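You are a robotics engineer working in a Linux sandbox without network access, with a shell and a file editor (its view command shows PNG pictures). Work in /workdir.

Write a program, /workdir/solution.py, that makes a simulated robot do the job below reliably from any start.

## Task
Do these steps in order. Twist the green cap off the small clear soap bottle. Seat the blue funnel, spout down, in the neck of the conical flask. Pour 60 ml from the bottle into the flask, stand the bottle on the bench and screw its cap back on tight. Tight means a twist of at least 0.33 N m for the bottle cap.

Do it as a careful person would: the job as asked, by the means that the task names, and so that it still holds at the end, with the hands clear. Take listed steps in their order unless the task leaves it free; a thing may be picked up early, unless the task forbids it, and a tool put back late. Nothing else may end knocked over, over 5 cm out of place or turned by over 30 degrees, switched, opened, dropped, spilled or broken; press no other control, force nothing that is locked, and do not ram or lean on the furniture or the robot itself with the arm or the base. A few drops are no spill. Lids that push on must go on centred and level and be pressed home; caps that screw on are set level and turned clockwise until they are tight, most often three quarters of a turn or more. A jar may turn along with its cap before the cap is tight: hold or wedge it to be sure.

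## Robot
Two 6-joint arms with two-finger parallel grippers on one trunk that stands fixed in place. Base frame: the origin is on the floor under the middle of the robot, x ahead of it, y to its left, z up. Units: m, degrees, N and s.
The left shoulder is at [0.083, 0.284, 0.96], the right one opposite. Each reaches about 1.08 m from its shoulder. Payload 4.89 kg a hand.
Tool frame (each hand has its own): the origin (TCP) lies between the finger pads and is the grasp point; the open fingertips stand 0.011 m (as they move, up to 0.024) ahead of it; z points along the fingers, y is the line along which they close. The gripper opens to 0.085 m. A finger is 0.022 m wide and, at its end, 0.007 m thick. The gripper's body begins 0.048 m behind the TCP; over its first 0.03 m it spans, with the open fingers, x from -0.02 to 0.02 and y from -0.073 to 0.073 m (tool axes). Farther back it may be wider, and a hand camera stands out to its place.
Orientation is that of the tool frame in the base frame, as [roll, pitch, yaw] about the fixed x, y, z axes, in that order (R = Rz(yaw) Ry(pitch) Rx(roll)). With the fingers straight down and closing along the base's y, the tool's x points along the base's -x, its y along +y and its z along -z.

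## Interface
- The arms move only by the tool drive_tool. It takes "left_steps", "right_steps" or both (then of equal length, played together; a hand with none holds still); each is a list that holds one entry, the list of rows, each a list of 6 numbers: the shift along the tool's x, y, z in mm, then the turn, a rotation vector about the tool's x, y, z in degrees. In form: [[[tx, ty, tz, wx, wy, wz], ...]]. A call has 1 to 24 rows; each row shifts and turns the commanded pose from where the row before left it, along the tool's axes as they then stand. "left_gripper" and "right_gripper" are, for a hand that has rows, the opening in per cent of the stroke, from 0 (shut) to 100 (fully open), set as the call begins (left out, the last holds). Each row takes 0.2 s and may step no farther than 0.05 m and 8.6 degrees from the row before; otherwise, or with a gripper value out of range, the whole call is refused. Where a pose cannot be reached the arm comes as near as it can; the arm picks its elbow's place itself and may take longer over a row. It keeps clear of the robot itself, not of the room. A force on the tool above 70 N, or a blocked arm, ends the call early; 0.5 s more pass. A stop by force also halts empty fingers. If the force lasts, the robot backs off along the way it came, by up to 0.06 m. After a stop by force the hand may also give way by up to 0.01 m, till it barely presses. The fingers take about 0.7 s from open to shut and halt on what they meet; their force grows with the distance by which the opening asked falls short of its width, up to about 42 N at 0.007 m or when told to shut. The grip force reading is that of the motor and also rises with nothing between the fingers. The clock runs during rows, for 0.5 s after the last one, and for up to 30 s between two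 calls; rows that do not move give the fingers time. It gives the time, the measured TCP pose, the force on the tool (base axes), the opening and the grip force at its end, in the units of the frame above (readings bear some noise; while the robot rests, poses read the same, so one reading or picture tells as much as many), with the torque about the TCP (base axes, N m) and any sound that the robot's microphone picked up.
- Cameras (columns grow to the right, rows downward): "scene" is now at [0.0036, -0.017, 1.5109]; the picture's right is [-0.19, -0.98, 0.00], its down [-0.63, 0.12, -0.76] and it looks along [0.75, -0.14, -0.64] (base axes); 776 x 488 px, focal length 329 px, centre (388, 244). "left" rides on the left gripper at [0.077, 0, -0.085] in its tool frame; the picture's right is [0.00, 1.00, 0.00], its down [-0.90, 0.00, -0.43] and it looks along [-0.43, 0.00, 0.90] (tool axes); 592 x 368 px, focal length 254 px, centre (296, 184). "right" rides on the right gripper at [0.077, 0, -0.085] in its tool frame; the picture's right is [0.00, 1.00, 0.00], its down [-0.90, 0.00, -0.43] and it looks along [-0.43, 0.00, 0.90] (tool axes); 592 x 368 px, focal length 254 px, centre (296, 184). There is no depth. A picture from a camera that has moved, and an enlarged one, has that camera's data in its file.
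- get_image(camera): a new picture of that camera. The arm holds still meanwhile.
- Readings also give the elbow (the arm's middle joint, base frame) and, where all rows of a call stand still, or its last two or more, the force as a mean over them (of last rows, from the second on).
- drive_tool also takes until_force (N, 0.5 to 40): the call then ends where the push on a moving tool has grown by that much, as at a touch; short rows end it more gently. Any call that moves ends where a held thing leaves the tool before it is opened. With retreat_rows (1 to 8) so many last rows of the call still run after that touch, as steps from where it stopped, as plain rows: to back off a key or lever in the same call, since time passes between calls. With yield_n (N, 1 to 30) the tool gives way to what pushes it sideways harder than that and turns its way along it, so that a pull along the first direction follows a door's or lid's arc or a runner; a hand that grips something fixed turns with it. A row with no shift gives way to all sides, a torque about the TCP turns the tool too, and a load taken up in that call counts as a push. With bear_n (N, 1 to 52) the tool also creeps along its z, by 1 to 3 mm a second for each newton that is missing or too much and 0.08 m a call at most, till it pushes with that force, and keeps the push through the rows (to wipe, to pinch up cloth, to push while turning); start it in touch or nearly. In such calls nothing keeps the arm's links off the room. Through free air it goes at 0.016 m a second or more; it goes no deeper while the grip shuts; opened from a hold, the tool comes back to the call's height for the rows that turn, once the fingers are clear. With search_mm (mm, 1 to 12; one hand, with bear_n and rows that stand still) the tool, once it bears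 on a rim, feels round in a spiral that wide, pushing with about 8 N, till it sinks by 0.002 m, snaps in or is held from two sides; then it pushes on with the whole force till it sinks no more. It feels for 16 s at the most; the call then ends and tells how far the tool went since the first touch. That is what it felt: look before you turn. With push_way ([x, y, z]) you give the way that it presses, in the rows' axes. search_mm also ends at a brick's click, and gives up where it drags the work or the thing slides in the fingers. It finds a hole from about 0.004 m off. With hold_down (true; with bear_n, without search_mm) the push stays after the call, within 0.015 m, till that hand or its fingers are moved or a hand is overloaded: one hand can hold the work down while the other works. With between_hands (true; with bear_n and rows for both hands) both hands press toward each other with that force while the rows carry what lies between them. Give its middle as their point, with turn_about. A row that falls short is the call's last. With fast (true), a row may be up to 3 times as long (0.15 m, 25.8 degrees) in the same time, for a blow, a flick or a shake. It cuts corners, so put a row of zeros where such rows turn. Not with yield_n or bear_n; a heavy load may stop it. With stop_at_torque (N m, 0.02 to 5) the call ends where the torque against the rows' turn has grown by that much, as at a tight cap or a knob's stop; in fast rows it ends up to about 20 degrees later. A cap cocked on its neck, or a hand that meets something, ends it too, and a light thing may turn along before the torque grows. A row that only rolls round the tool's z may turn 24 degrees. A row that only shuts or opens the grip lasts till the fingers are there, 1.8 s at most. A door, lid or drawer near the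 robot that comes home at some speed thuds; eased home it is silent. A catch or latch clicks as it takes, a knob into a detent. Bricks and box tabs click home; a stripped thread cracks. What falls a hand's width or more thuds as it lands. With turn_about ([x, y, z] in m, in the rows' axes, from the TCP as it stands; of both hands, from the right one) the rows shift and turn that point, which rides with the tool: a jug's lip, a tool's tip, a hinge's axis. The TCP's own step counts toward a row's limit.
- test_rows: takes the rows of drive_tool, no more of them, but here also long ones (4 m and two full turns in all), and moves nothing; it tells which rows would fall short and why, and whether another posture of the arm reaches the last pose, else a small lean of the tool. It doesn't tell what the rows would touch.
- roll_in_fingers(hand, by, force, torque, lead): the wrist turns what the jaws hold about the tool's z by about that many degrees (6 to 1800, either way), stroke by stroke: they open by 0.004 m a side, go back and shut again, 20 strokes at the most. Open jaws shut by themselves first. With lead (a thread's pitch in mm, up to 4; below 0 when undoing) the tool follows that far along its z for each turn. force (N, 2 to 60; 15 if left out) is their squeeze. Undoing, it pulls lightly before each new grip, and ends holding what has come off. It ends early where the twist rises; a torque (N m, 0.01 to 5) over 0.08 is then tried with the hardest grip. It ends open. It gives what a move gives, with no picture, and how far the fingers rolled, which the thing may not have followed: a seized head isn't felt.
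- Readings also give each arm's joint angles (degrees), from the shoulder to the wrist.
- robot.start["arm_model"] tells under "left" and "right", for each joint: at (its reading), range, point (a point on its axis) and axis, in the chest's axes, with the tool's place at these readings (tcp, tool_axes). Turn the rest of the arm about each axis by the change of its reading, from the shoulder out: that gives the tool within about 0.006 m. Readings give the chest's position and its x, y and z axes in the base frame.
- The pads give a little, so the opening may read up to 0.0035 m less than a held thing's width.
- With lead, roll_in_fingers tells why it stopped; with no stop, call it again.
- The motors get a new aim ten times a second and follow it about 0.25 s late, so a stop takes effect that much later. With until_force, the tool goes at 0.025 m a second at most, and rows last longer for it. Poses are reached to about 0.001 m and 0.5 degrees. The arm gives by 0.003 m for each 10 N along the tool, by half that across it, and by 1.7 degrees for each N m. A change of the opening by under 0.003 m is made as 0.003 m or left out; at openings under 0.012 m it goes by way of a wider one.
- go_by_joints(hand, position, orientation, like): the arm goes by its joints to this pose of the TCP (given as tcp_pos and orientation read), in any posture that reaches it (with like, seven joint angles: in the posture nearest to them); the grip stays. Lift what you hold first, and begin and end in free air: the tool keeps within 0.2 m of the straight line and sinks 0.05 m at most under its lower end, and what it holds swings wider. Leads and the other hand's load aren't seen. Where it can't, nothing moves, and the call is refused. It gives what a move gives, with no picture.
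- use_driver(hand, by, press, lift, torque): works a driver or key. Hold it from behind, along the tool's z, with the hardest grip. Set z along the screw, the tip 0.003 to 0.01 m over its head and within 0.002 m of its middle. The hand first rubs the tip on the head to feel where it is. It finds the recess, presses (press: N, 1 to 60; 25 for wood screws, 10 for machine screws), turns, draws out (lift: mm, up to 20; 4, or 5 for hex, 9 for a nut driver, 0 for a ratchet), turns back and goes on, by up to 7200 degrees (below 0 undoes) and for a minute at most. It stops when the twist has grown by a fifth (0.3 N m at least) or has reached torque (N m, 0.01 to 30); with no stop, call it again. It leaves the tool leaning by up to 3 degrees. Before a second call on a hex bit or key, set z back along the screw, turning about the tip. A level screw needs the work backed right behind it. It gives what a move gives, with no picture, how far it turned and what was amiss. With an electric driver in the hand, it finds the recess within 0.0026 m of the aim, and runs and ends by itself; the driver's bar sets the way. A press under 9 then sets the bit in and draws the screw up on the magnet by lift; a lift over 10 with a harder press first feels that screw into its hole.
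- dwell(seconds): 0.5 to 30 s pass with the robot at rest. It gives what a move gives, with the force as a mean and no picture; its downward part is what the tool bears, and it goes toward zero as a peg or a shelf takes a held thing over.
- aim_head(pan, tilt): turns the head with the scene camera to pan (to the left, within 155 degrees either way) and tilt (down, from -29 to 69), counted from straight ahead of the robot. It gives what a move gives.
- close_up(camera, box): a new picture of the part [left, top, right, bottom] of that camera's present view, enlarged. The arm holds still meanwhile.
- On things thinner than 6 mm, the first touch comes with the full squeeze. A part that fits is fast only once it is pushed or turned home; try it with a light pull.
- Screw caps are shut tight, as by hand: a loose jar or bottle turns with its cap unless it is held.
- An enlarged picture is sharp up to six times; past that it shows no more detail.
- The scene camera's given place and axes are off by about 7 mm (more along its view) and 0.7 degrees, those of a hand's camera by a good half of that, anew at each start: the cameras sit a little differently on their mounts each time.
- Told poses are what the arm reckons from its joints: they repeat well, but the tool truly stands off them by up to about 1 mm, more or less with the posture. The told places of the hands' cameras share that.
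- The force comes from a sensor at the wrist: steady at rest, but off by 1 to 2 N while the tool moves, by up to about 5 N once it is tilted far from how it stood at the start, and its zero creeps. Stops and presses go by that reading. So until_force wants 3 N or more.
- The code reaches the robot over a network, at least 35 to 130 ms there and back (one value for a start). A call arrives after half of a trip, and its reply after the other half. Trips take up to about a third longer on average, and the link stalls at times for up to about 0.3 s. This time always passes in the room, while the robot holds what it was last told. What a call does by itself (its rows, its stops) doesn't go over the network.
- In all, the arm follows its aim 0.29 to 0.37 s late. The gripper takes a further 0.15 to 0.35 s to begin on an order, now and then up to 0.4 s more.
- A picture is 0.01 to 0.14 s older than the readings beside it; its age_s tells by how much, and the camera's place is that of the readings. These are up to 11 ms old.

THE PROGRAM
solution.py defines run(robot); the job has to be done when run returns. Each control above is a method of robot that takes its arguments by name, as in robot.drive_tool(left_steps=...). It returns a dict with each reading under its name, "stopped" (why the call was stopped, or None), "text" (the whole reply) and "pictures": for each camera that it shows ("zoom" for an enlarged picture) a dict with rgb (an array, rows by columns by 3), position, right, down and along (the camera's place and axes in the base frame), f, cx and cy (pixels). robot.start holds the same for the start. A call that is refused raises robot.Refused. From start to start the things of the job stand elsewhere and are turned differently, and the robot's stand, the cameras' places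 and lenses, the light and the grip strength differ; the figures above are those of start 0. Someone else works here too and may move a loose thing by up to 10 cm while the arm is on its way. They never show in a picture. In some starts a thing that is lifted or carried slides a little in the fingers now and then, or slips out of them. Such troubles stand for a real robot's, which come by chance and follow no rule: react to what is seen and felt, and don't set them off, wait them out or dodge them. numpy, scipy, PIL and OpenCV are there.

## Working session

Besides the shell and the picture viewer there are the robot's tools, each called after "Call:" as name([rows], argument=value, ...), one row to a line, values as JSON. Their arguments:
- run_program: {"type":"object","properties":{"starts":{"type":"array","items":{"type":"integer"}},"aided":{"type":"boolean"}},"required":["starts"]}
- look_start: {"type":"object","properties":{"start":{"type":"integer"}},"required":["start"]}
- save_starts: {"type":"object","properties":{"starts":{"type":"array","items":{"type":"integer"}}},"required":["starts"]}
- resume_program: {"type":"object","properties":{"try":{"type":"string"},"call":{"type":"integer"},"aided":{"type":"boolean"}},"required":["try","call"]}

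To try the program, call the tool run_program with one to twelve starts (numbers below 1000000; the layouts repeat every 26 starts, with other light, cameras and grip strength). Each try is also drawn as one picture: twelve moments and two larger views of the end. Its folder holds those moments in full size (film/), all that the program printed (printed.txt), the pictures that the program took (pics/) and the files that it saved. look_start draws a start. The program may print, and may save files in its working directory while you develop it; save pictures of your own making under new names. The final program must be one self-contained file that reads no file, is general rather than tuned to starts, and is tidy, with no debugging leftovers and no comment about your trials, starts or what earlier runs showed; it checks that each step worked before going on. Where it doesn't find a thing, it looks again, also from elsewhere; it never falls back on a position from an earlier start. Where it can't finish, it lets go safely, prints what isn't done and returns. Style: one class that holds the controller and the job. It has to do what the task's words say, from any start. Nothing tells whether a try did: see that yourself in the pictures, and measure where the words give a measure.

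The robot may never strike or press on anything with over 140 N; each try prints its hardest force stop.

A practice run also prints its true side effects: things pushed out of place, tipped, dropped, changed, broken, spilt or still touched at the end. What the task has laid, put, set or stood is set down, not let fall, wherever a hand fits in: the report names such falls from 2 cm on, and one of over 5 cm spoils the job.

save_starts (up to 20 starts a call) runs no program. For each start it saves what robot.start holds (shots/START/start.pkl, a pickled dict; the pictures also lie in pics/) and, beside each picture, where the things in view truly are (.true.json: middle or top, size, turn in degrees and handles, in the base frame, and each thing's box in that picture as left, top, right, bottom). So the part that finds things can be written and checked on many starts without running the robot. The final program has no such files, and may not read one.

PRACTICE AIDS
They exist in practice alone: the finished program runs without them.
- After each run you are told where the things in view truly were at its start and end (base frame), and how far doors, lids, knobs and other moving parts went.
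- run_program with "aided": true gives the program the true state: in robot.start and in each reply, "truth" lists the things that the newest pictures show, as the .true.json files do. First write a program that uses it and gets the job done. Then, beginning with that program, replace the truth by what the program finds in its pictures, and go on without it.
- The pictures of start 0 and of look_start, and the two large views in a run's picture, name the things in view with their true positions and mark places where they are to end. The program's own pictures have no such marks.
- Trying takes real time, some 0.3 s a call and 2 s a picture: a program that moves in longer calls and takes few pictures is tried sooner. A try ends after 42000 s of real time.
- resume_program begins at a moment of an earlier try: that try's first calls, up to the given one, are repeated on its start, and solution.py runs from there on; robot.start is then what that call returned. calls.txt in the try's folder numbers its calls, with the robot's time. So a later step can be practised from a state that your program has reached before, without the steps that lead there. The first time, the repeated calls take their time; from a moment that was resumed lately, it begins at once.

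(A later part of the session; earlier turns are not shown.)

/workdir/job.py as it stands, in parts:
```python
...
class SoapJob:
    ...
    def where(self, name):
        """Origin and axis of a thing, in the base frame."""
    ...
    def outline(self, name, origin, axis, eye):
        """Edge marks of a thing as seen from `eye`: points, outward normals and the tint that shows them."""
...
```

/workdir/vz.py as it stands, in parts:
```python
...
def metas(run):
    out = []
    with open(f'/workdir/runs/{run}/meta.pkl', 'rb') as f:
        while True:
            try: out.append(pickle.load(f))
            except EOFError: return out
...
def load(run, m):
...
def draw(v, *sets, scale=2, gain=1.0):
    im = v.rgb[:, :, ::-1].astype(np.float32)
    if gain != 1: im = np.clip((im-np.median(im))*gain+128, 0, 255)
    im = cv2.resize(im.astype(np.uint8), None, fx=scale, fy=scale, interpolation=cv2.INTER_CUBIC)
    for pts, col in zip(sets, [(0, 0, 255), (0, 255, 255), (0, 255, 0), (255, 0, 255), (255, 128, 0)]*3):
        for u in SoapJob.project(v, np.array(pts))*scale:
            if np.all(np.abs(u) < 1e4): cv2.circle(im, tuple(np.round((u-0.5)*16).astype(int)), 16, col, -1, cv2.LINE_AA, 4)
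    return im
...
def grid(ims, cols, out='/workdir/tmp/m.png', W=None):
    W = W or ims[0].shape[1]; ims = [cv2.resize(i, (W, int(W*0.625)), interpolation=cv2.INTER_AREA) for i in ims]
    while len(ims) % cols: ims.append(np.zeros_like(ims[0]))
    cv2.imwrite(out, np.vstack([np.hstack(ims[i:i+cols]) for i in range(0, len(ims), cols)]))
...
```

```bash
cd /workdir; cat dev.py ed.py vz.py whole.py; cat ev2.py ds.py lg.py; ls runs; ls runs/020* | head -40
```

```text
import sys, time, pickle, os, glob, traceback
sys.path.insert(0, '/workdir')
import numpy as np
np.set_printoptions(suppress=True, precision=4, linewidth=200)
import job
from job import *
class Dev(job.SoapJob):
    def __init__(s, robot, state=None):
        super().__init__(robot)
        s.n = 0; s.log = open('log.txt', 'w', buffering=1); s.truth = {}; s.meta = []
        if state:
            d = pickle.load(open(state, 'rb')); s.__dict__.update(d)
    def note(s, *w):
        print(s.n, '   #', *w, file=s.log)
    def call(s, control, **a):
        r = super().call(control, **a); s.n += 1
        if control == 'roll_in_fingers': s.note('keys', {k: v for k, v in r.items() if not k.startswith(('left', 'right', 'text', 'chest', 'head'))}); r.setdefault('fingers rolled', 270)
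        if r.get('truth'):
            for t in r['truth']: s.truth[t['name']] = t
        hs = [h for h in SIDE if h+'_steps' in a or a.get('hand') == h]
        o = {k: (len(v[0]) if k.endswith('steps') else v) for k, v in a.items() if k not in ('like', 'position', 'orientation')}
        line = f"{s.n} {control} {o}"
        for h in hs: line += f" t={r['clock']} p={r[h+'_tcp_pos']} F={r[h+'_force']} T={r[h+'_wrist_torque']} w={r[h+'_width']}/{r[h+'_finger_force']} q={r[h+'_joint angles'][3:]}"
        if 'pictures' in r and r['pictures']:
            fs = sorted(glob.glob('pics/*.png')); line += ' -> '+(os.path.basename(fs[-1]) if fs else '')
            if r.get('truth'): line += ' TRUTH '+'; '.join(f"{t['name'].split()[-1]} {t.get('centre')} y{t.get('yaw')} t{t.get('tilt')}" for t in r['truth'] if t['name'] in ('soap bottle', 'funnel', 'conical flask', 'bottle cap'))
        else:
            ex = [l for l in r['text'].split('\n') if not l.startswith(('clock', 'left_', 'right_', 'chest', 'head pan', 'left joints', 'right joints'))]
            if ex: line += ' >> '+str(ex)
        print(line, file=s.log)
        return r
    def picture(s, name, box=None):
        v = super().picture(name, box)
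        fs = sorted(glob.glob('pics/*.png'))
        m = dict(n=s.n, file=os.path.basename(fs[-1]) if fs else '', view={k: x for k, x in vars(v).items() if k not in ('rgb', 'tints', 'blurred')}, truth=dict(s.truth), state=s.state(), read={k: x for k, x in s.read.items() if k not in ('pictures', 'text', 'arm_model')}, caller=[f.name for f in traceback.extract_stack()[-5:-1]])
        with open('meta.pkl', 'ab') as f: pickle.dump(m, f)
        return v
    def state(s):
        return pickle.loads(pickle.dumps({k: v for k, v in vars(s).items() if k not in ('robot', 'read', 'log', 'meta', 'head', 'lens', 'model')}))
    def save(s, tag):
        d = s.state(); d['model'] = s.model
        if hasattr(s, 'lens'): d['lens'] = s.lens
        pickle.dump(d, open(f'state_{tag}.pkl', 'wb')); s.note('STATE', tag, 'at call', s.n)
    def true_xy(s, name):
        t = s.truth[{'cap': 'soap bottle' if s.capped else 'bottle cap', 'bottle': 'soap bottle', 'flask': 'conical flask', 'funnel': 'funnel'}[name]]
        o = np.array(t['centre'][:2])
        if name == 'funnel': o -= 0.01*s.level(t['yaw'])[:2]
        return o
    def examine(s, hand, *a):
        r = super().examine(hand, *a); name = s.held[hand].name
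        t = s.truth.get({'cap': 'bottle cap', 'bottle': 'soap bottle', 'funnel': 'funnel'}[name])
        if t: s.note('   err', ((s.middle(name)-t['centre'])*1000).round(1), 'tilt', round(s.angle(s.where(name)[1], UP), 1), 'true', t.get('tilt'))
        return r
def _wrap(name):
    def step(s, *a):
        depth = getattr(s, 'depth', 0); s.depth = depth+1
        try:
            r = getattr(job.SoapJob, name)(s, *a)
            if not depth: s.depth = 0; s.save(f'{name}_{s.n}')
            return r
        except Exception as e:
            if not depth:
                s.note('TROUBLE', name, repr(e), [f'{x.name}:{x.lineno}' for x in traceback.extract_tb(e.__traceback__)][1:]); s.depth = 0; s.save(f'fail_{s.n}')
            raise
        finally: s.depth = depth
    setattr(Dev, name, step)
for _n in 'survey uncap seat_funnel pour stand_bottle recap recover'.split(): _wrap(_n)
import re
class Ed:
    def __init__(s, f='/workdir/job.py'): s.f = f; s.s = open(f).read()
    def __enter__(s): return s
    def __exit__(s, t, *a):
        if t is None: open(s.f, 'w').write(s.s)
    def rep(s, a, b, all=False):
        assert s.s.count(a) == 1 or (all and a in s.s), (s.s.count(a), a)
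        s.s = s.s.replace(a, b)
    def span(s, name):
        m = re.search(r'(    @staticmethod\n)?    def '+name+r'\(.*?(?=\n    def |\n    @static|\n    # ---|\n\ndef run)', s.s, re.S)
        assert m, name
        return m.start(), m.end()
    def fn(s, name, new):
        a, b = s.span(name)
        s.s = s.s[:a]+new.strip('\n')+'\n'+s.s[b:] if new.strip() else s.s[:a]+s.s[b+1:]
    def after(s, name, new):
        a, b = s.span(name)
        s.s = s.s[:b]+'\n'+new.strip('\n')+'\n'+s.s[b:]
import sys, pickle, glob, os, warnings; warnings.simplefilter('ignore')
sys.path.insert(0, '/workdir')
from job import *
np.set_printoptions(suppress=True, precision=4, linewidth=200)
class Robot:
    class Refused(Exception): pass
    start = pickle.load(open('/workdir/shots/0/start.pkl', 'rb'))
def metas(run):
    out = []
    with open(f'/workdir/runs/{run}/meta.pkl', 'rb') as f:
        while True:
            try: out.append(pickle.load(f))
            except EOFError: return out
_pl = {}
def plain(run):
    if run not in _pl:
        s = pickle.load(open(f"/workdir/shots/{run.split('start')[1]}/start.pkl", 'rb')); r = Robot(); r.start = s; j = SoapJob(r); _pl[run] = {}
        for c in j.mount:
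            v = j.camera(c, s['pictures'][c]); u = j.project(v, j.grid(4, 8, 0)*0.025+[0.86, 0.05, BENCH]).astype(int); u = u[np.all((u >= 0) & (u < v.size), 1)]
            t = v.tints[:, u[:, 1], u[:, 0]]; _pl[run][c] = np.median(t[:, t[0] < np.median(t[0])+0.5], axis=1)
    return _pl[run]
def load(run, m):
    if not isinstance(m, dict): m = next(x for x in metas(run) if x['file'].startswith('%03d' % m))
    j = SoapJob(Robot()); j.__dict__.update({k: v for k, v in m['state'].items()}); j.read = m['read']
    rgb = cv2.imread(f"/workdir/runs/{run}/pics/{m['file']}")[:, :, ::-1].copy()
    v = SimpleNamespace(**m['view']); v.rgb = rgb
    pic = dict(right=[1,0,0], down=[0,1,0], along=[0,0,1], position=[0,0,0], f=1, cx=0, cy=0, rgb=rgb)
    j.plain = {'scene': plain(run)[v.name]}
    v.tints = j.camera('scene', pic).tints; v.blurred = {1: v.tints}; v.blinds = np.vstack([j.standing_balls(h)[:6 if h == v.name else None] for h in SIDE])
    return j, v, m
def draw(v, *sets, scale=2, gain=1.0):
    im = v.rgb[:, :, ::-1].astype(np.float32)
    if gain != 1: im = np.clip((im-np.median(im))*gain+128, 0, 255)
    im = cv2.resize(im.astype(np.uint8), None, fx=scale, fy=scale, interpolation=cv2.INTER_CUBIC)
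    for pts, col in zip(sets, [(0, 0, 255), (0, 255, 255), (0, 255, 0), (255, 0, 255), (255, 128, 0)]*3):
        for u in SoapJob.project(v, np.array(pts))*scale:
            if np.all(np.abs(u) < 1e4): cv2.circle(im, tuple(np.round((u-0.5)*16).astype(int)), 16, col, -1, cv2.LINE_AA, 4)
    return im
def circle(j, o, a, h, r, n=48):
    x, y, z = j.frame(a, LEFT+0.3*AHEAD).T; t = np.linspace(0, 2*np.pi, n, endpoint=False)[:, None]
    return o+h*z+r*(np.cos(t)*x+np.sin(t)*y)
def grid(ims, cols, out='/workdir/tmp/m.png', W=None):
    W = W or ims[0].shape[1]; ims = [cv2.resize(i, (W, int(W*0.625)), interpolation=cv2.INTER_AREA) for i in ims]
    while len(ims) % cols: ims.append(np.zeros_like(ims[0]))
    cv2.imwrite(out, np.vstack([np.hstack(ims[i:i+cols]) for i in range(0, len(ims), cols)]))
def side(j,v,o,a,z0,z1,half,res,gain=3):
    x,y,z=j.frame(a,v.eye-o).T
    A=np.arange(-half,half,res); Z=np.arange(z1,z0,-res)
    P=o+A[None,:,None]*y+Z[:,None,None]*z
    uv=(j.project(v,P)-0.5).astype(np.float32)
    im=cv2.remap(v.rgb[:,:,::-1].copy(),uv[...,0],uv[...,1],cv2.INTER_CUBIC).astype(np.float32)
    im=np.clip((im-np.median(im))*gain+128,0,255).astype(np.uint8)
    for k in range(int(-half*200),int(half*200)+1):
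        c=int(round((k/200+half)/res)); cv2.line(im,(c,0),(c,8),(0,0,255)); cv2.putText(im,str(k*5),(c-8,20),0,0.35,(0,0,255))
    for k in range(0,30):
        r=int(round((z1-k/200)/res)); cv2.line(im,(0,r),(8,r),(0,0,255)); cv2.putText(im,str(k*5),(10,r+3),0,0.35,(0,0,255))
    return im
import sys; sys.path.insert(0, '/workdir')
from dev import *
def run(robot):
    Dev(robot).run()
from vz import *
name=sys.argv[1]; rows=[]
for d in pickle.load(open('tmp/ds.pkl','rb')):
    if d['name']!=name: continue
    j,v,m=load(d['run'],d['m']); raw=v.name=='scene' and not m['state']['mount']['scene'][0].any()
    true=norm(d['o'][:2]-d['t'])<(0.03 if raw else 0.02)
    j.close_up=lambda *a: v; j.hidden=lambda *a: False; got=[]; j.note=lambda *w: got.append(w)
    s=j.confirm(v.name,name,np.r_[(d['t'] if true and not raw else d['o'][:2]),0]+np.array([0.002,-0.002,0]),0.009)
    o=got[0][3]; e=o[:2]-d['t']; u=j.unit((o-v.eye)[:2]); el=90-j.angle(v.eye-o,UP)
    mah=np.sqrt(e@np.linalg.solve(s.doubt,e)) if s and not raw and true else np.nan
    rows.append(dict(true=true,raw=raw,share=got[0][4],extra=got[0][6:],mah=mah,along=e@u*1000,across=(u[0]*e[1]-u[1]*e[0])*1000,tag=f"{d['run'][1:]}:{m['n']}{v.name[0]}{'S'*j.seated} d={norm(v.eye-o):.2f} el={el:.0f}",old=d['share']))
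pickle.dump(rows,open('tmp/rows.pkl','wb'))
T=[r for r in rows if r['true']]; F=[r for r in rows if not r['true']]
f=lambda r:f"{r['tag']} sh {r['share']} (old {r['old']}) {r['extra']} al {r['along']:.1f} ac {r['across']:.1f} mah {r['mah']:.1f}"
k=int(sys.argv[2]) if len(sys.argv)>2 else 12
print('TRUE',len(T),np.percentile([r['share'] for r in T],[5,10,25,50])); [print('  ',f(r)) for r in sorted(T,key=lambda r:r['share'])[:k]]
print('FALSE',len(F)); [print('  ',f(r)) for r in sorted(F,key=lambda r:-r['share'])[:k//2]]
G=[r for r in T if r['mah']==r['mah']]; print('mah',np.percentile([r['mah'] for r in G],[50,90,100]).round(1),'along',np.mean([r['along'] for r in G]).round(1),np.std([r['along'] for r in G]).round(1),'across',np.std([r['across'] for r in G]).round(1)); [print('  ',f(r)) for r in sorted(G,key=lambda r:-r['mah'])[:k//2]]
"""Dataset of confirm calls: ds.py run..."""
from vz import *
import re
out=[]
for run in sys.argv[1:]:
    ms={m['n']:m for m in metas(run)}; seen=[]
    for l in open(f'runs/{run}/log.txt'):
        g=re.match(r'(\d+)    # confirm (\w+) (\w+) \[(.*)\] (\S+)',l)
        if not g: continue
        m=ms[int(g[1])]; name=g[3]; o=np.array(g[4].split(),float)
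        if any(n==name and norm(e-m['view']['eye'])<0.003 and norm(q-o)<0.01 for n,e,q in seen): continue
        seen.append((name,m['view']['eye'],o))
        key={'bottle':'soap bottle','flask':'conical flask','cap':'soap bottle' if m['state']['capped'] else 'bottle cap','funnel':'funnel'}[name]
        if key not in m['truth']: continue
        T=m['truth'][key]; t=np.array(T['centre'][:2])
        if name=='funnel': t=t-0.01*np.array([np.cos(np.radians(T['yaw'])),np.sin(np.radians(T['yaw']))])
        out.append(dict(run=run,m=m,name=name,o=o,t=t,share=float(g[5])))
pickle.dump(out,open('tmp/ds.pkl','wb')); print(len(out),{n:sum(x['name']==n for x in out) for n in SHAPES})
import sys,re
# usage: lg.py run first last
run=sys.argv[1]; a=int(sys.argv[2]) if len(sys.argv)>2 else 0; b=int(sys.argv[3]) if len(sys.argv)>3 else 9999
last=''
for l in open(f'/workdir/runs/{run}/log.txt'):
    m=re.match(r'(\d+) ',l)
    if m: n=int(m[1])
    if not a<=n<=b: continue
    l=l.rstrip()
    if ' TRUTH ' in l:
        l,t=l.split(' TRUTH ')
        parts=t.split('; '); new=[p for p in parts if p not in last]; last=last+t if len(last)<600 else t
        if new: l+=' T: '+'; '.join(new)
    l=l.replace("'",'').replace('drive_tool ','').replace('_steps','').replace('_gripper','_g').replace(', ',',').replace('close_up {camera: ','cu ').replace('until_force','uf').replace('_zoom.png','')
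    l=re.sub(r',box: \[.*?\]\}','',l)
    print(l[:330])
003_start0
004_start0
005_start13
006_start13
007_start1
007_start11
007_start15
007_start16
007_start20
007_start21
007_start23
007_start24
007_start5
007_start6
007_start8
007_start9
008_start0
008_start15
008_start20
008_start21
008_start23
008_start8
009_start13
009_start20
009_start4
010_start13
011_start13
012_start13
013_start13
014_start13
015_start13
016_start13
017_start13
018_start20
019_start1
019_start15
019_start2
019_start3
020_start0
020_start11
020_start15
020_start17
020_start19
020_start24
020_start4
020_start5
020_start6
020_start7
020_start8
020_start9
runs/020_start0:
calls.txt
film
film.png
log.txt
meta.pkl
pics
printed.txt
solution.py
state_fail_146.pkl
state_fail_16.pkl
state_pour_256.pkl
state_recap_305.pkl
state_recover_151.pkl
state_recover_19.pkl
state_seat_funnel_129.pkl
state_seat_funnel_310.pkl
state_stand_bottle_265.pkl
state_survey_36.pkl
state_uncap_79.pkl

runs/020_start11:
calls.txt
film
film.png
log.txt
meta.pkl
pics
printed.txt
solution.py
state_fail_31.pkl
state_pour_217.pkl
state_recap_266.pkl
state_recover_36.pkl
state_seat_funnel_141.pkl
state_seat_funnel_271.pkl
state_stand_bottle_226.pkl
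state_survey_18.pkl
state_uncap_90.pkl
```

```bash
cd /workdir; cat fake.py; cat show.py; cat mont.py
```

```text
"""Kinematic stand-in: checks planning only."""
import sys, pickle, json, glob, time, traceback
import warnings; warnings.simplefilter("ignore")
from job import *
np.set_printoptions(suppress=True, precision=3, linewidth=200)
class Robot:
    class Refused(Exception): pass
def truth(s):
    t = json.load(open(glob.glob(f'/workdir/shots/{s}/pics/*scene.true.json')[0]))
    t = t if isinstance(t, list) else t.get('things', t)
    return {x['name']: x for x in t}
class Fake(SoapJob):
    def __init__(s, n, rng=None, verbose=False):
        r = Robot(); r.start = pickle.load(open(f'/workdir/shots/{n}/start.pkl', 'rb'))
        super().__init__(r); s.read = dict(r.start); s.t = 0; s.verbose = verbose; s.least = 1; s.rng = rng
        T = truth(n)
        for k, v in (('bottle', 'soap bottle'), ('funnel', 'funnel'), ('flask', 'conical flask')):
            s.things[k] = (np.r_[T[v]['centre'][:2], BENCH], UP)
        s.edge, *m = pickle.load(open('/workdir/tmp/bench.pkl', 'rb'))[n]; s.machine = np.array(m)
        if rng is not None:
            for _ in range(100):
                k = rng.choice(list(s.things)); a = rng.uniform(0, 6.28); o = s.things[k][0]+rng.uniform(0.05, 0.1)*np.array([np.cos(a), np.sin(a), 0])
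                rad = dict(bottle=.031, funnel=.07, flask=.042)
                if o[0] > s.edge+rad[k] and norm(np.maximum(s.machine-o[:2], 0)) > rad[k]+0.02 and all(norm(o-s.things[j][0]) > rad[k]+rad[j]+0.02 for j in s.things if j != k):
                    s.things[k] = (o, UP); s.moved = (k, o); break
        for h in SIDE: s.place(h, *s.lookout(h, 1), 1)
    def place(s, h, p, R, flip):
        a = s.posture(h, p, R, flip)
        s.read[h+'_tcp_pos'] = list(p); s.read[h+'_orientation'] = list(Rotation.from_matrix(R).as_euler('xyz', degrees=True)); s.read[h+'_joint angles'] = list(a.joints)
        return a
    def note(s, *w):
        if s.verbose: print('   #', *w)
    def call(s, control, **a):
        stopped = None
        if control == 'drive_tool':
            for h in SIDE:
                if h+'_steps' not in a: continue
                rows = a[h+'_steps'][0]; s.t += 0.2*len(rows)+0.6
                if h+'_gripper' in a:
                    w = a[h+'_gripper']*0.00085
                    if w == 0:
                        p, R = s.pose(h)
                        w = 0.037 if R[2, 2] < -0.98 else 0.0605 if s.flip(h) < 0 else 0.002 if p[2] > 1 else 0.012 if norm((p-s.where('funnel')[0])[:2]) < 0.03 else 0.037
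                    s.read[h+'_width'] = w
                for row in rows:
                    assert norm(row[:3]) <= 50 and (norm(row[3:]) <= 8.6 or (norm(row[:5]) < 1e-6 and abs(row[5]) <= 24)), row
                    p, R = s.pose(h); q0 = np.array(s.read[h+'_joint angles'])
                    arm = s.place(h, p+R@row[:3]/1000, R@Rotation.from_rotvec(row[3:], degrees=True).as_matrix(), s.flip(h))
                    if not arm.fits: raise RuntimeError(f'FAKE unreachable {h} {s.pose(h)[0]} {arm.joints}')
                    if abs(arm.joints-q0).max() > 30: raise RuntimeError(f'FAKE jump {h} {q0} {arm.joints}')
                    gap = s.apart(s.standing_balls('left'), s.standing_balls('right'))
                    if gap < 0.004 and not any(f.name in ('hand_over', 'pass_cap') for f in traceback.extract_stack()): raise RuntimeError(f'FAKE arms {gap:.3f}')
                    if 'until_force' in a:
                        s.t += max(0, norm(row[:3])/25-0.2)
                        if s.held[h] and norm(row[:3]) < 1.01 and norm(row[:3]) > 0.5:
                            n = s.held[h].name; z = s.where(n)[0][2]
                            if z <= BENCH+{'funnel': FUNNEL_SEAT, 'bottle': 0, 'flask': 0, 'cap': 0 if z < 0.85 else CAP_SEAT+0.008}[n]: stopped = 'touch'; break
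                if s.verbose: print(h, len(rows), np.array(s.read[h+'_tcp_pos']), np.array(s.read[h+'_joint angles']).round(), [f.name for f in traceback.extract_stack()[-5:-2]])
        elif control == 'go_by_joints':
            s.place(a['hand'], np.array(a['position']), Rotation.from_euler('xyz', a['orientation'], degrees=True).as_matrix(), np.sign(a['like'][5])); s.t += 4
        elif control == 'roll_in_fingers':
            h = a['hand']; p, R = s.pose(h); q = s.read[h+'_joint angles'][6]
            s.place(h, p-0.008*UP*np.sign(a['by']), R@s.turn(UP, SIDE[h]*(160*np.sign(a['by'])*SIDE[h]-q)), 1); s.t += 33
            stopped = 'it has come off' if a['by'] < 0 else 'torque asked for'
        return dict(s.read, stopped=stopped, text='', **{'fingers rolled': 270})
    def find(s, *a, **k): s.t += 0.3; return True
    def examine(s, *a, **k): s.t += 0.6; return 1
    def take(s, h, n, *a): s.log = getattr(s, 'log', '')+f' {h[0]}:{n}'; return super().take(h, n, *a)
    def picture(s, *a, **k): return None
    def close_up(s, *a, **k): return None
    def survey(s): pass
    def perched(s, n, o, a, r): return (o, a)
    def measure_cap(s): return s.middle('cap'), 0, 0
    def gauge(s, c):
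        if not hasattr(s, 'true'): s.true, s.inflask, s.nd = 170., 0., 0
        for d in s.doses[s.nd:]:
            q = s.outflow(s.true, *d); s.true -= q; s.inflask += q
        s.nd = len(s.doses) if s.inflask < 15 else 0
        return s.inflask if s.inflask >= 15 else 0
    def find_tab(s, *a):
        return s.turn(s.where('funnel')[1], (s.rng or np.random.default_rng(0)).uniform(0, 360))@AHEAD
    def choose(s, *a, **k):
        r = super().choose(*a, **k); s.last = r[0]; return r
if __name__ == '__main__':
    steps = sys.argv[1].split(','); starts = eval(sys.argv[2]); seeds = eval(sys.argv[3]) if len(sys.argv) > 3 else [None]
    bad = 0
    for n in starts:
        for seed in seeds:
            f = Fake(n, None if seed is None else np.random.default_rng(seed*100+n), len(sys.argv) > 4); t = time.process_time(); out = []
            try:
                for st in steps:
                    getattr(f, st)(); out.append(f'{st} {f.t:.0f}s')
                if seed is None: print(n, out, {k: f.where(k)[0][:2] for k in ('bottle', 'cap')}, f.log, f'cpu {time.process_time()-t:.1f}')
            except RuntimeError as e:
                bad += 1; print(n, seed, 'FAIL', st, e, getattr(f, 'moved', ''), [x.name for x in traceback.extract_tb(e.__traceback__)][1:5])
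    print('bad', bad)
from vz import *
name=sys.argv[1]; ims=[]
D=[d for d in pickle.load(open('tmp/ds.pkl','rb')) if d['name']==name]; rows=pickle.load(open('tmp/rows.pkl','rb'))
sel=[(d,r) for d,r in zip(D,rows) if eval(sys.argv[2],r.copy())]
print(len(sel))
for d,r in sel[:int(sys.argv[3]) if len(sys.argv)>3 else 12]:
    j,v,m=load(d['run'],d['m']); o,ax=j.standing(name,d['t'] if r['true'] and not r['raw'] else d['o'])
    o=o+[0.002,-0.002,0]
    st=j.likeliest(name,[v],[(0,o,ax)],j.grid(6,6,1)*0.0015,0.0015)[1]-o
    sh,_,(share,)=j.align([v],lambda e:j.outline(name,o,ax,e),o,np.eye(3),[0.02,0.02,0.001,0,0,0],0.003,st)
    mk=j.outline(name,o+sh,ax,v.eye); miss,clear,px,seen=j.edges(v,mk,0.0003); ok=abs(miss)<np.maximum(1.3*px,0.0006)
    im=draw(v,mk[0][~ok&seen],mk[0][ok&(clear<0.5)&seen],mk[0][ok&(clear>=0.5)&seen],mk[0][~seen],scale=1.5,gain=1.5)
    cv2.putText(im,r['tag']+f" {share:.2f} al {r['along']:.0f}",(5,25),0,0.8,(0,0,255),2); w=im.shape[1]; ims.append(cv2.resize(im[:,w//5:w-w//5],(450,466),interpolation=cv2.INTER_AREA))
while len(ims)%4: ims.append(0*ims[0])
cv2.imwrite('tmp/m.png',np.vstack([np.hstack(ims[i:i+4]) for i in range(0,len(ims),4)]))
import sys, cv2, numpy as np, glob, os
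# usage: mont.py out cols width files...
out, cols, W = sys.argv[1], int(sys.argv[2]), int(sys.argv[3])
ims = []
for f in sys.argv[4:]:
    im = cv2.imread(f)
    if im is None: continue
    im = cv2.resize(im, (W, int(W*0.629)), interpolation=cv2.INTER_AREA if im.shape[1] > W else cv2.INTER_CUBIC)
    parts = f.split('/')
    cv2.putText(im, (parts[1] if len(parts) > 2 else '')+' '+parts[-1][:-4], (4, 14), 0, 0.45, (0, 255, 255), 1)
    ims.append(im)
while len(ims) % cols: ims.append(np.zeros_like(ims[0]))
cv2.imwrite(out, np.vstack([np.hstack(ims[i:i+cols]) for i in range(0, len(ims), cols)]))
```

```bash
cd /workdir; grep -n "examine\|   err\|TROUBLE" runs/020_start11/log.txt | cut -c1-200; echo; grep -n "examine\|   err\|TROUBLE" runs/020_start0/log.txt | cut -c1-200
```

```text
45:31    # TROUBLE uncap RuntimeError('the bottle slipped out of the left hand') ['uncap:1193', 'steady_bottle:1156', 'stand:1075', 'travel:381', 'follow:328', 'check_loads:345']
100:65    # examine bottle [-0.0001 -0.0004 -0.0043] 2.5 0.47
101:65    #    err [-0.4 -0.  -0.1] tilt 2.5 true 0
130:85    # examine cap [ 0.0003 -0.0001 -0.0117] 1.4 0.75
131:85    #    err [-0.1 -0.4  0. ] tilt 1.6 true 1
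162:106    # examine funnel [ 0.0005  0.0008 -0.0006] 0.9 0.89
163:106    #    err [ 4.7 -0.3 -9. ] tilt 90.9 true 90
169:110    # examine funnel [ 0.0002  0.0001 -0.0002] 0.2 0.87
170:110    #    err [ 4.   0.1 -8.9] tilt 90.7 true 90
182:119    # examine funnel [0.0015 0.0006 0.0001] 1.5 0.8
183:119    #    err [ 4.1 -0.3 -8.5] tilt 89.3 true 90
197:128    # examine funnel [0.0002 0.0007 0.0018] 0.3 0.74
198:128    #    err [ 8.   7.1 -1.2] tilt 179.8 true 180
287:183    # examine bottle [ 0.0028 -0.0021  0.0009] 1.0 0.18
288:183    #    err [ 5.9 -0.2 55.2] tilt 1.0 true 0
304:191    # examine bottle [ 0.0004  0.001  -0.0004] 0.3 0.15
305:191    #    err [16.7 45.5 27. ] tilt 60.0 true 61
321:199    # examine bottle [-0.0182 -0.0001  0.0004] 5.9 0.13
322:199    #    err [18.5 30.1 16. ] tilt 63.6 true 64
338:207    # examine bottle [-0.0071 -0.0002 -0.0002] 4.2 0.21
339:207    #    err [18.1 24.5 11.8] tilt 66.8 true 68
366:223    # examine bottle [ 0.0013 -0.0007  0.0032] 1.2 0.06
367:223    #    err [10.4 -4.9 32. ] tilt 1.9 true 9
405:248    # examine cap [ 0.0003  0.0003 -0.0003] 0.8 0.92
406:248    #    err [-0.2  0.4  0.5] tilt 0.8 true 0

23:16    # TROUBLE survey RuntimeError('the flask was not found') ['survey:764']
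81:54    # examine bottle [ 0.0034  0.0004 -0.0036] 0.2 0.51
82:54    #    err [-1.5  2.9  4.4] tilt 0.3 true 1
108:73    # examine cap [-0.0007  0.0001 -0.0008] 1.5 0.77
109:73    #    err [-0.4 -0.1  0.3] tilt 1.7 true 0
139:94    # examine funnel [ 0.0024  0.0005 -0.005 ] 0.9 0.78
140:94    #    err [-15.4  -1.3   1.9] tilt 89.6 true 90
146:98    # examine funnel [-0.0027 -0.0001  0.0023] 1.0 0.74
147:98    #    err [-11.8  -1.3  -0.9] tilt 90.0 true 90
159:107    # examine funnel [-0.0015  0.0007 -0.0004] 1.6 0.59
160:107    #    err [-10.3  -0.2  -2.1] tilt 91.8 true 91
172:115    # examine funnel [-0.0026  0.0008  0.003 ] 1.4 0.47
173:115    #    err [-7.1 -1.2 -0.9] tilt 178.6 true 178
221:146    # TROUBLE pour RuntimeError('the bottle slipped out of the left hand') ['pour:1544', 'get_ready_to_pour:1511', 'travel:381', 'follow:328', 'check_loads:345']
303:195    # examine bottle [ 0.0014 -0.0004 -0.0022] 1.3 0.27
304:195    #    err [-1.9  2.5  2.2] tilt 1.1 true 0
321:204    # examine bottle [-0.0024  0.0004 -0.0006] 1.2 0.29
322:204    #    err [-0.5  1.   0.1] tilt 60.5 true 60
338:212    # examine bottle [ 0.0001 -0.0006  0.0002] 0.5 0.51
339:212    #    err [-0.9  0.9 -0.3] tilt 63.5 true 63
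355:220    # examine bottle [-0.001   0.0004  0.0008] 1.2 0.54
356:220    #    err [-2.5 -0.1 -0.2] tilt 67.0 true 67
376:230    # examine bottle [-0.0022  0.001  -0.0019] 1.4 0.53
377:230    #    err [-2.6 -1.8 -0.2] tilt 71.3 true 71
397:240    # examine bottle [0.0003 0.0002 0.0004] 0.2 0.45
398:240    #    err [-2.6 -1.6 -0.4] tilt 73.2 true 73
414:248    # examine bottle [-0.0002 -0.0002  0.0002] 0.2 0.45
415:248    #    err [-2.8 -1.5 -0. ] tilt 74.3 true 74
437:261    # examine bottle [-0.0035 -0.0017 -0.0014] 1.7 0.5
438:261    #    err [ 0.6  1.7 -3.4] tilt 1.8 true 3
475:287    # examine cap [ 0.0001 -0.     -0.0061] 0.2 0.6
476:287    #    err [0.  0.6 0.8] tilt 0.3 true 0
```

```bash
cd /workdir; python lg.py 020_start11 160 226 | cut -c1-260; python lg.py 020_start0 140 152 | cut -c1-300
```

```text
160 {left: 14,uf: 4} t=227.6 p=[0.8069,0.0029,0.8427] F=[-2.9,3.1,2.8] T=[0.16,0.27,-0.24] w=0.0853/0.0 q=[82.8,35.2,-77.6,-1.9]
161 cu left -> 185 T: bottle [0.811,0.0,0.869] y-99.0 t0; funnel [0.855,0.212,0.936] y-130.0 t178; flask [0.861,0.219,0.867] y85.0 t0; cap [0.813,-0.346,0.809] y83.0 t0
161    # confirm left bottle [ 0.81   -0.0001  0.8   ] 0.67 0.0005
162 {left: 2} t=228.7 p=[0.8059,0.0019,0.8428] F=[-2.9,3.2,2.8] T=[0.17,0.29,-0.23] w=0.0853/0.0 q=[82.9,35.2,-77.7,-1.9]
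163 {left: 2,left_g: 0} t=230.5 p=[0.8058,0.0018,0.8429] F=[-2.6,2.2,3.1] T=[0.17,0.32,-0.17] w=0.0584/53.3 q=[83.0,35.4,-77.7,-1.7]
164 cu right -> 188 T: bottle [0.81,-0.001,0.869] y-100.0 t0
164    # confirm right flask [0.8613 0.2167 0.8   ] 0.53 0.0
165 {left: 10} t=233.3 p=[0.8114,0.0835,0.9866] F=[-3.0,3.0,1.4] T=[0.09,0.43,-0.34] w=0.0588/53.4 q=[84.3,22.1,-91.1,0.0]
166 {right: 13} t=236.6 p=[0.6648,-0.0031,0.9783] F=[1.0,0.0,-0.2] T=[-0.02,0.12,0.02] w=0.0848/0.0 q=[103.6,165.2,70.1,-24.5]
167 cu left -> 191 T: bottle [0.813,0.083,0.96] y-85.0 t0
167    # confirm left flask [0.8686 0.2229 0.8   ] 0.22 -0.0002
168 cu right -> 192
168    # confirm right flask [0.8618 0.2193 0.8   ] 0.44 0.0006
169 get_image {camera: left} -> 193_left.png
170 cu left -> 194
170    # confirm left flask [0.9315 0.2069 0.8   ] 0.2 0.0002
171 cu left -> 195
171    # confirm left flask [0.9173 0.2387 0.8   ] 0.23 0.0
172 cu left -> 196
172    # confirm left flask [0.8758 0.1803 0.8   ] 0.24 -0.0002
173 cu left -> 197
173    # confirm left flask [1.0105 0.3193 0.8   ] 0.33 -0.0001
174 get_image {camera: right} -> 198_right.png
175 cu right -> 199
175    # confirm right flask [0.9287 0.3912 0.8   ] 0.21 0.0002
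176 cu right -> 200
176    # confirm right flask [0.8602 0.218  0.8   ] 0.65 0.0003
177 dwell {seconds: 1.5}
178 cu right -> 203
178    # floor 0.0014 3.47
178    # level 0.004299999999999998 0.08
179 dwell {seconds: 1.5}
180 cu right -> 205
180    # floor 0.0015 3.39
180    # level 0.004499999999999997 0.1
180    # STOCK 0 content 250
181 cu scene -> 206
182 cu left -> 207
183 cu right -> 208
183    # refine bottle [0.0012 0.0007 0.0007] 0.96 [0.17 0.53 0.76]
183    # examine bottle [ 0.0028 -0.0021  0.0009] 1.0 0.18
183    #    err [ 5.9 -0.2 55.2] tilt 1.0 true 0
183    # DOSE 76.8 8
184 {left: 12} t=245.7 p=[0.8157,0.1061,1.0337] F=[-3.1,3.2,0.8] T=[0.24,0.33,-0.31] w=0.0588/53.3 q=[86.3,24.1,-80.3,62.2]
185 {left: 19} t=250.1 p=[0.8154,0.1043,1.0323] F=[-2.5,3.4,0.6] T=[0.23,0.32,-0.36] w=0.0588/53.8 q=[85.9,23.2,-80.1,60.5]
186 dwell {seconds: 1.5}
187 cu right -> 212 T: bottle [0.811,0.082,1.02] y-69.0 t61
187    # floor 0.0014 3.39
187    # level 0.004199999999999998 0.07
188 dwell {seconds: 1.5}
189 cu right -> 215
189    # floor 0.0014 3.42
189    # level 0.004499999999999997 0.1
189    # STOCK 0 content 196.3
190 cu left -> 216
191 cu right -> 217
191    # refine bottle [-0.0013 -0.0015  0.0002] 0.25 [0.61 0.38]
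191    # examine bottle [ 0.0004  0.001  -0.0004] 0.3 0.15
191    #    err [16.7 45.5 27. ] tilt 60.0 true 61
191    # DOSE 80.4 8
192 {left: 1} t=255.6 p=[0.8171,0.1088,1.0346] F=[-2.6,3.0,0.5] T=[0.22,0.28,-0.31] w=0.0588/53.2 q=[86.3,24.1,-79.2,65.6]
193 {left: 19} t=260.0 p=[0.8169,0.1076,1.0324] F=[-3.2,3.5,1.1] T=[0.24,0.34,-0.35] w=0.0588/53.9 q=[86.2,23.8,-79.4,63.8]
194 dwell {seconds: 1.5}
195 cu right -> 221 T: bottle [0.812,0.084,1.021] y-66.0 t64
195    # floor 0.0013000000000000002 3.01
195    # level 0.006399999999999994 0.22
196 dwell {seconds: 1.5}
197 cu right -> 223
197    # floor 0.0014 2.85
197    # level 0.006299999999999995 0.75
197    # STOCK 0 content 164.8
198 cu left -> 224
199 cu right -> 225
199    # refine bottle [-0.0001 -0.0011 -0.0007] 0.09 [0.55 0.61]
199    # examine bottle [-0.0182 -0.0001  0.0004] 5.9 0.13
199    #    err [18.5 30.1 16. ] tilt 63.6 true 64
199    # DOSE 84.0 8
200 {left: 2} t=265.5 p=[0.8186,0.1299,1.0422] F=[-2.8,3.1,1.0] T=[0.21,0.38,-0.34] w=0.0588/53.8 q=[88.2,27.2,-84.5,69.7]
201 {left: 19} t=269.9 p=[0.8179,0.1273,1.0411] F=[-2.5,3.3,1.3] T=[0.23,0.4,-0.39] w=0.0588/53.8 q=[88.4,27.9,-84.7,67.9]
202 dwell {seconds: 1.5}
203 cu right -> 230 T: bottle [0.815,0.103,1.032] y-60.0 t68; funnel [0.855,0.212,0.936] y-129.0 t177
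203    # floor 0.001 4.04
203    # level 0.013799999999999982 2.93
204 dwell {seconds: 1.5}
205 cu right -> 232
205    # floor 0.001 4.04
205    # level 0.013799999999999982 2.91
205    # STOCK 38.7 content 135.7
206 cu left -> 233
207 cu right -> 234
207    # refine bottle [-0.0002 -0.0006  0.0002] 0.5 [0.59 0.66]
207    # examine bottle [-0.0071 -0.0002 -0.0002] 4.2 0.21
207    #    err [18.1 24.5 11.8] tilt 66.8 true 68
207    # DOSE 85.6 8
208 {left: 1} t=275.5 p=[0.8154,0.1384,1.0434] F=[-3.0,2.6,0.8] T=[0.2,0.34,-0.32] w=0.0588/53.6 q=[89.9,30.5,-89.5,71.6]
209 {left: 19} t=279.9 p=[0.816,0.1352,1.0435] F=[-3.2,3.3,1.2] T=[0.19,0.39,-0.4] w=0.0588/53.4 q=[89.3,29.7,-89.8,70.0]
210 dwell {seconds: 1.5}
211 cu right -> 238 T: bottle [0.816,0.111,1.034] y-54.0 t71
211    # floor 0.0021000000000000003 0.86
212 dwell {seconds: 1.5}
213 cu right -> 240 T: bottle [0.816,0.111,1.035] y-54.0 t71
213    # floor 0.001 3.82
213    # level 0.018599999999999974 2.93
214 dwell {seconds: 1.5}
215 cu right -> 243
215    # floor 0.001 3.85
215    # level 0.018599999999999974 2.88
215    # STOCK 60.2 content 120.0
216 {left: 13} t=289.4 p=[0.8031,0.0849,1.0077] F=[-3.6,3.3,1.4] T=[0.18,0.43,-0.35] w=0.0588/53.5 q=[90.9,37.1,-91.0,1.1]
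217 {right: 13} t=292.6 p=[0.5498,-0.3598,1.201] F=[1.6,1.5,1.2] T=[-0.22,0.28,-0.11] w=0.0848/0.1 q=[118.8,125.4,50.8,-47.8]
217    # STATE pour_217 at call 217
218 {left: 5} t=294.3 p=[0.798,0.0065,1.0368] F=[-3.3,3.8,1.5] T=[0.3,0.4,-0.3] w=0.0588/53.9 q=[84.1,31.2,-77.4,1.9]
219 cu right -> 247 T: bottle [0.802,0.003,1.011] y-101.0 t10
219    # confirm right flask [0.8619 0.2196 0.8   ] 0.53 0.0005
220 {left: 5} t=296.1 p=[0.8012,0.006,0.8977] F=[-3.0,1.7,20.2] T=[0.28,0.58,-0.16] w=0.0588/53.6 q=[88.3,47.9,-76.7,1.9]
221 cu scene -> 249 T: bottle [0.805,0.003,0.873] y-101.0 t9
222 cu left -> 250
223 cu right -> 251
223    # refine bottle [ 0.      0.0003 -0.0006] 1.16 [0.28 0.49 0.28]
223    # examine bottle [ 0.0013 -0.0007  0.0032] 1.2 0.06
223    #    err [10.4 -4.9 32. ] tilt 1.9 true 9
224 {left: 11,uf: 4} t=297.6 p=[0.8011,0.0068,0.8975] F=[-3.3,2.3,3.4] T=[0.28,0.39,-0.12] w=0.0588/53.3 q=[88.4,47.6,-76.5,2.1] >> ["stopped in row 3 (left hand): the force on the tool changed by as much as was asked; the commanded pose now lies on the rows l
225 {left: 2,left_g: 100} t=299.4 p=[0.8011,0.0067,0.8977] F=[-3.7,2.9,3.2] T=[0.29,0.38,-0.14] w=0.0853/0.0 q=[88.1,46.4,-76.5,1.7]
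226 {left: 17} t=303.4 p=[0.547,0.3597,1.1984] F=[-2.0,2.7,3.3] T=[0.07,0.33,-0.29] w=0.0853/0.1 q=[108.8,-21.5,-38.9,-18.7]
226    # STATE stand_bottle_226 at call 226
140 {left: 14,uf: 4} t=217.6 p=[0.8559,-0.2589,0.8431] F=[-4.3,2.9,1.4] T=[-0.01,-0.09,0.04] w=0.0853/0.0 q=[18.0,1.5,-80.4,-1.0]
141 cu left -> 163 T: bottle [0.86,-0.264,0.869] y-155.0 t0; funnel [1.011,0.267,0.937] y-23.0 t177; flask [1.002,0.272,0.867] y77.0 t0; cap [0.799,-0.4,0.809] y26.0 t0
141    # confirm left bottle [ 0.8598 -0.2613  0.8   ] 0.75 0.0012
142 {left: 2} t=218.9 p=[0.8559,-0.2578,0.8435] F=[-3.4,2.7,1.1] T=[-0.02,-0.1,-0.02] w=0.0853/0.0 q=[18.7,1.8,-80.4,-1.0]
143 {left: 2} t=220.1 p=[0.8557,-0.2583,0.8426] F=[-2.3,1.8,3.7] T=[0.11,-0.01,-0.06] w=0.0853/0.1 q=[17.5,0.7,-80.3,-1.3]
144 {left: 2,left_g: 0} t=222.4 p=[0.8549,-0.2579,0.842] F=[-3.4,3.2,1.6] T=[-0.18,-0.15,-0.09] w=0.0598/41.9 q=[17.6,0.4,-80.2,-1.4]
145 cu right -> 168 T: bottle [0.859,-0.264,0.869] y-155.0 t0
145    # confirm right flask [0.9953 0.2642 0.8   ] 0.51 0.0
146 {left: 20} t=227.5 p=[0.9604,0.1302,0.9847] F=[-2.8,3.1,-1.0] T=[-0.16,-0.11,-0.36] w=0.0547/41.3 q=[54.5,8.8,-91.2,0.4]
146    # TROUBLE pour RuntimeError(the bottle slipped out of the left hand) [pour:1544,get_ready_to_pour:1511,travel:381,follow:328,check_loads:345]
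146    # STATE fail_146 at call 146
147 dwell {seconds: 1.5}
148 {left: 2,left_g: 100} t=231.4 p=[0.9606,0.1301,0.9842] F=[-2.9,3.1,1.1] T=[-0.17,-0.1,-0.35] w=0.0853/0.1 q=[54.4,8.7,-91.1,0.4]
149 {left: 17} t=235.6 p=[0.5498,0.3604,1.2] F=[-3.6,2.0,1.3] T=[-0.11,-0.14,-0.1] w=0.0853/0.0 q=[107.9,-22.2,-38.8,-19.6]
150 {right: 2,right_g: 100} t=236.7 p=[0.5506,-0.3596,1.202] F=[-1.1,-1.4,-0.3] T=[0.2,-0.16,0.08] w=0.0847/0.0 q=[118.4,124.9,50.7,-47.7]
151 cu left -> 175 T: bottle [0.981,0.122,0.869] y-100.0 t0
151    # confirm left bottle [0.9785 0.129  0.8   ] 0.83 -0.0002
151    # STATE recover_151 at call 151
152 cu left -> 176
152    # confirm left bottle [0.9784 0.1291 0.8   ] 0.83 -0.0002
```

```bash
cd /workdir; cat > t.py <<'E'
from vz import *
import re
rows=[]
for run in sorted(glob.glob('runs/020_*')+glob.glob('runs/019_*')):
    run=run[5:]
    ms=metas(run)
    for m in ms:
        if 'examine' in m['caller'] and any(l and l.name=='bottle' for l in m['state']['held'].values()):
            rows.append((run,m))
print(len(rows))
pickle.dump(rows,open('tmp/ex.pkl','wb'))
ims=[]
sel=[r for r in rows if r[0]=='020_start11'][:11]+[r for r in rows if r[0]=='020_start4'][:9]
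for run,m in sel:
    j,v,m=load(run,m)
    o,a=j.where('bottle'); im=draw(v,j.outline('bottle',o,a,v.eye)[0],scale=1)
    cv2.putText(im,f"{run} {m['n']} {v.name}",(5,25),0,0.8,(0,0,255),2); ims.append(im)
grid(ims,4,W=490)
E
python t.py
```

```text
278
```

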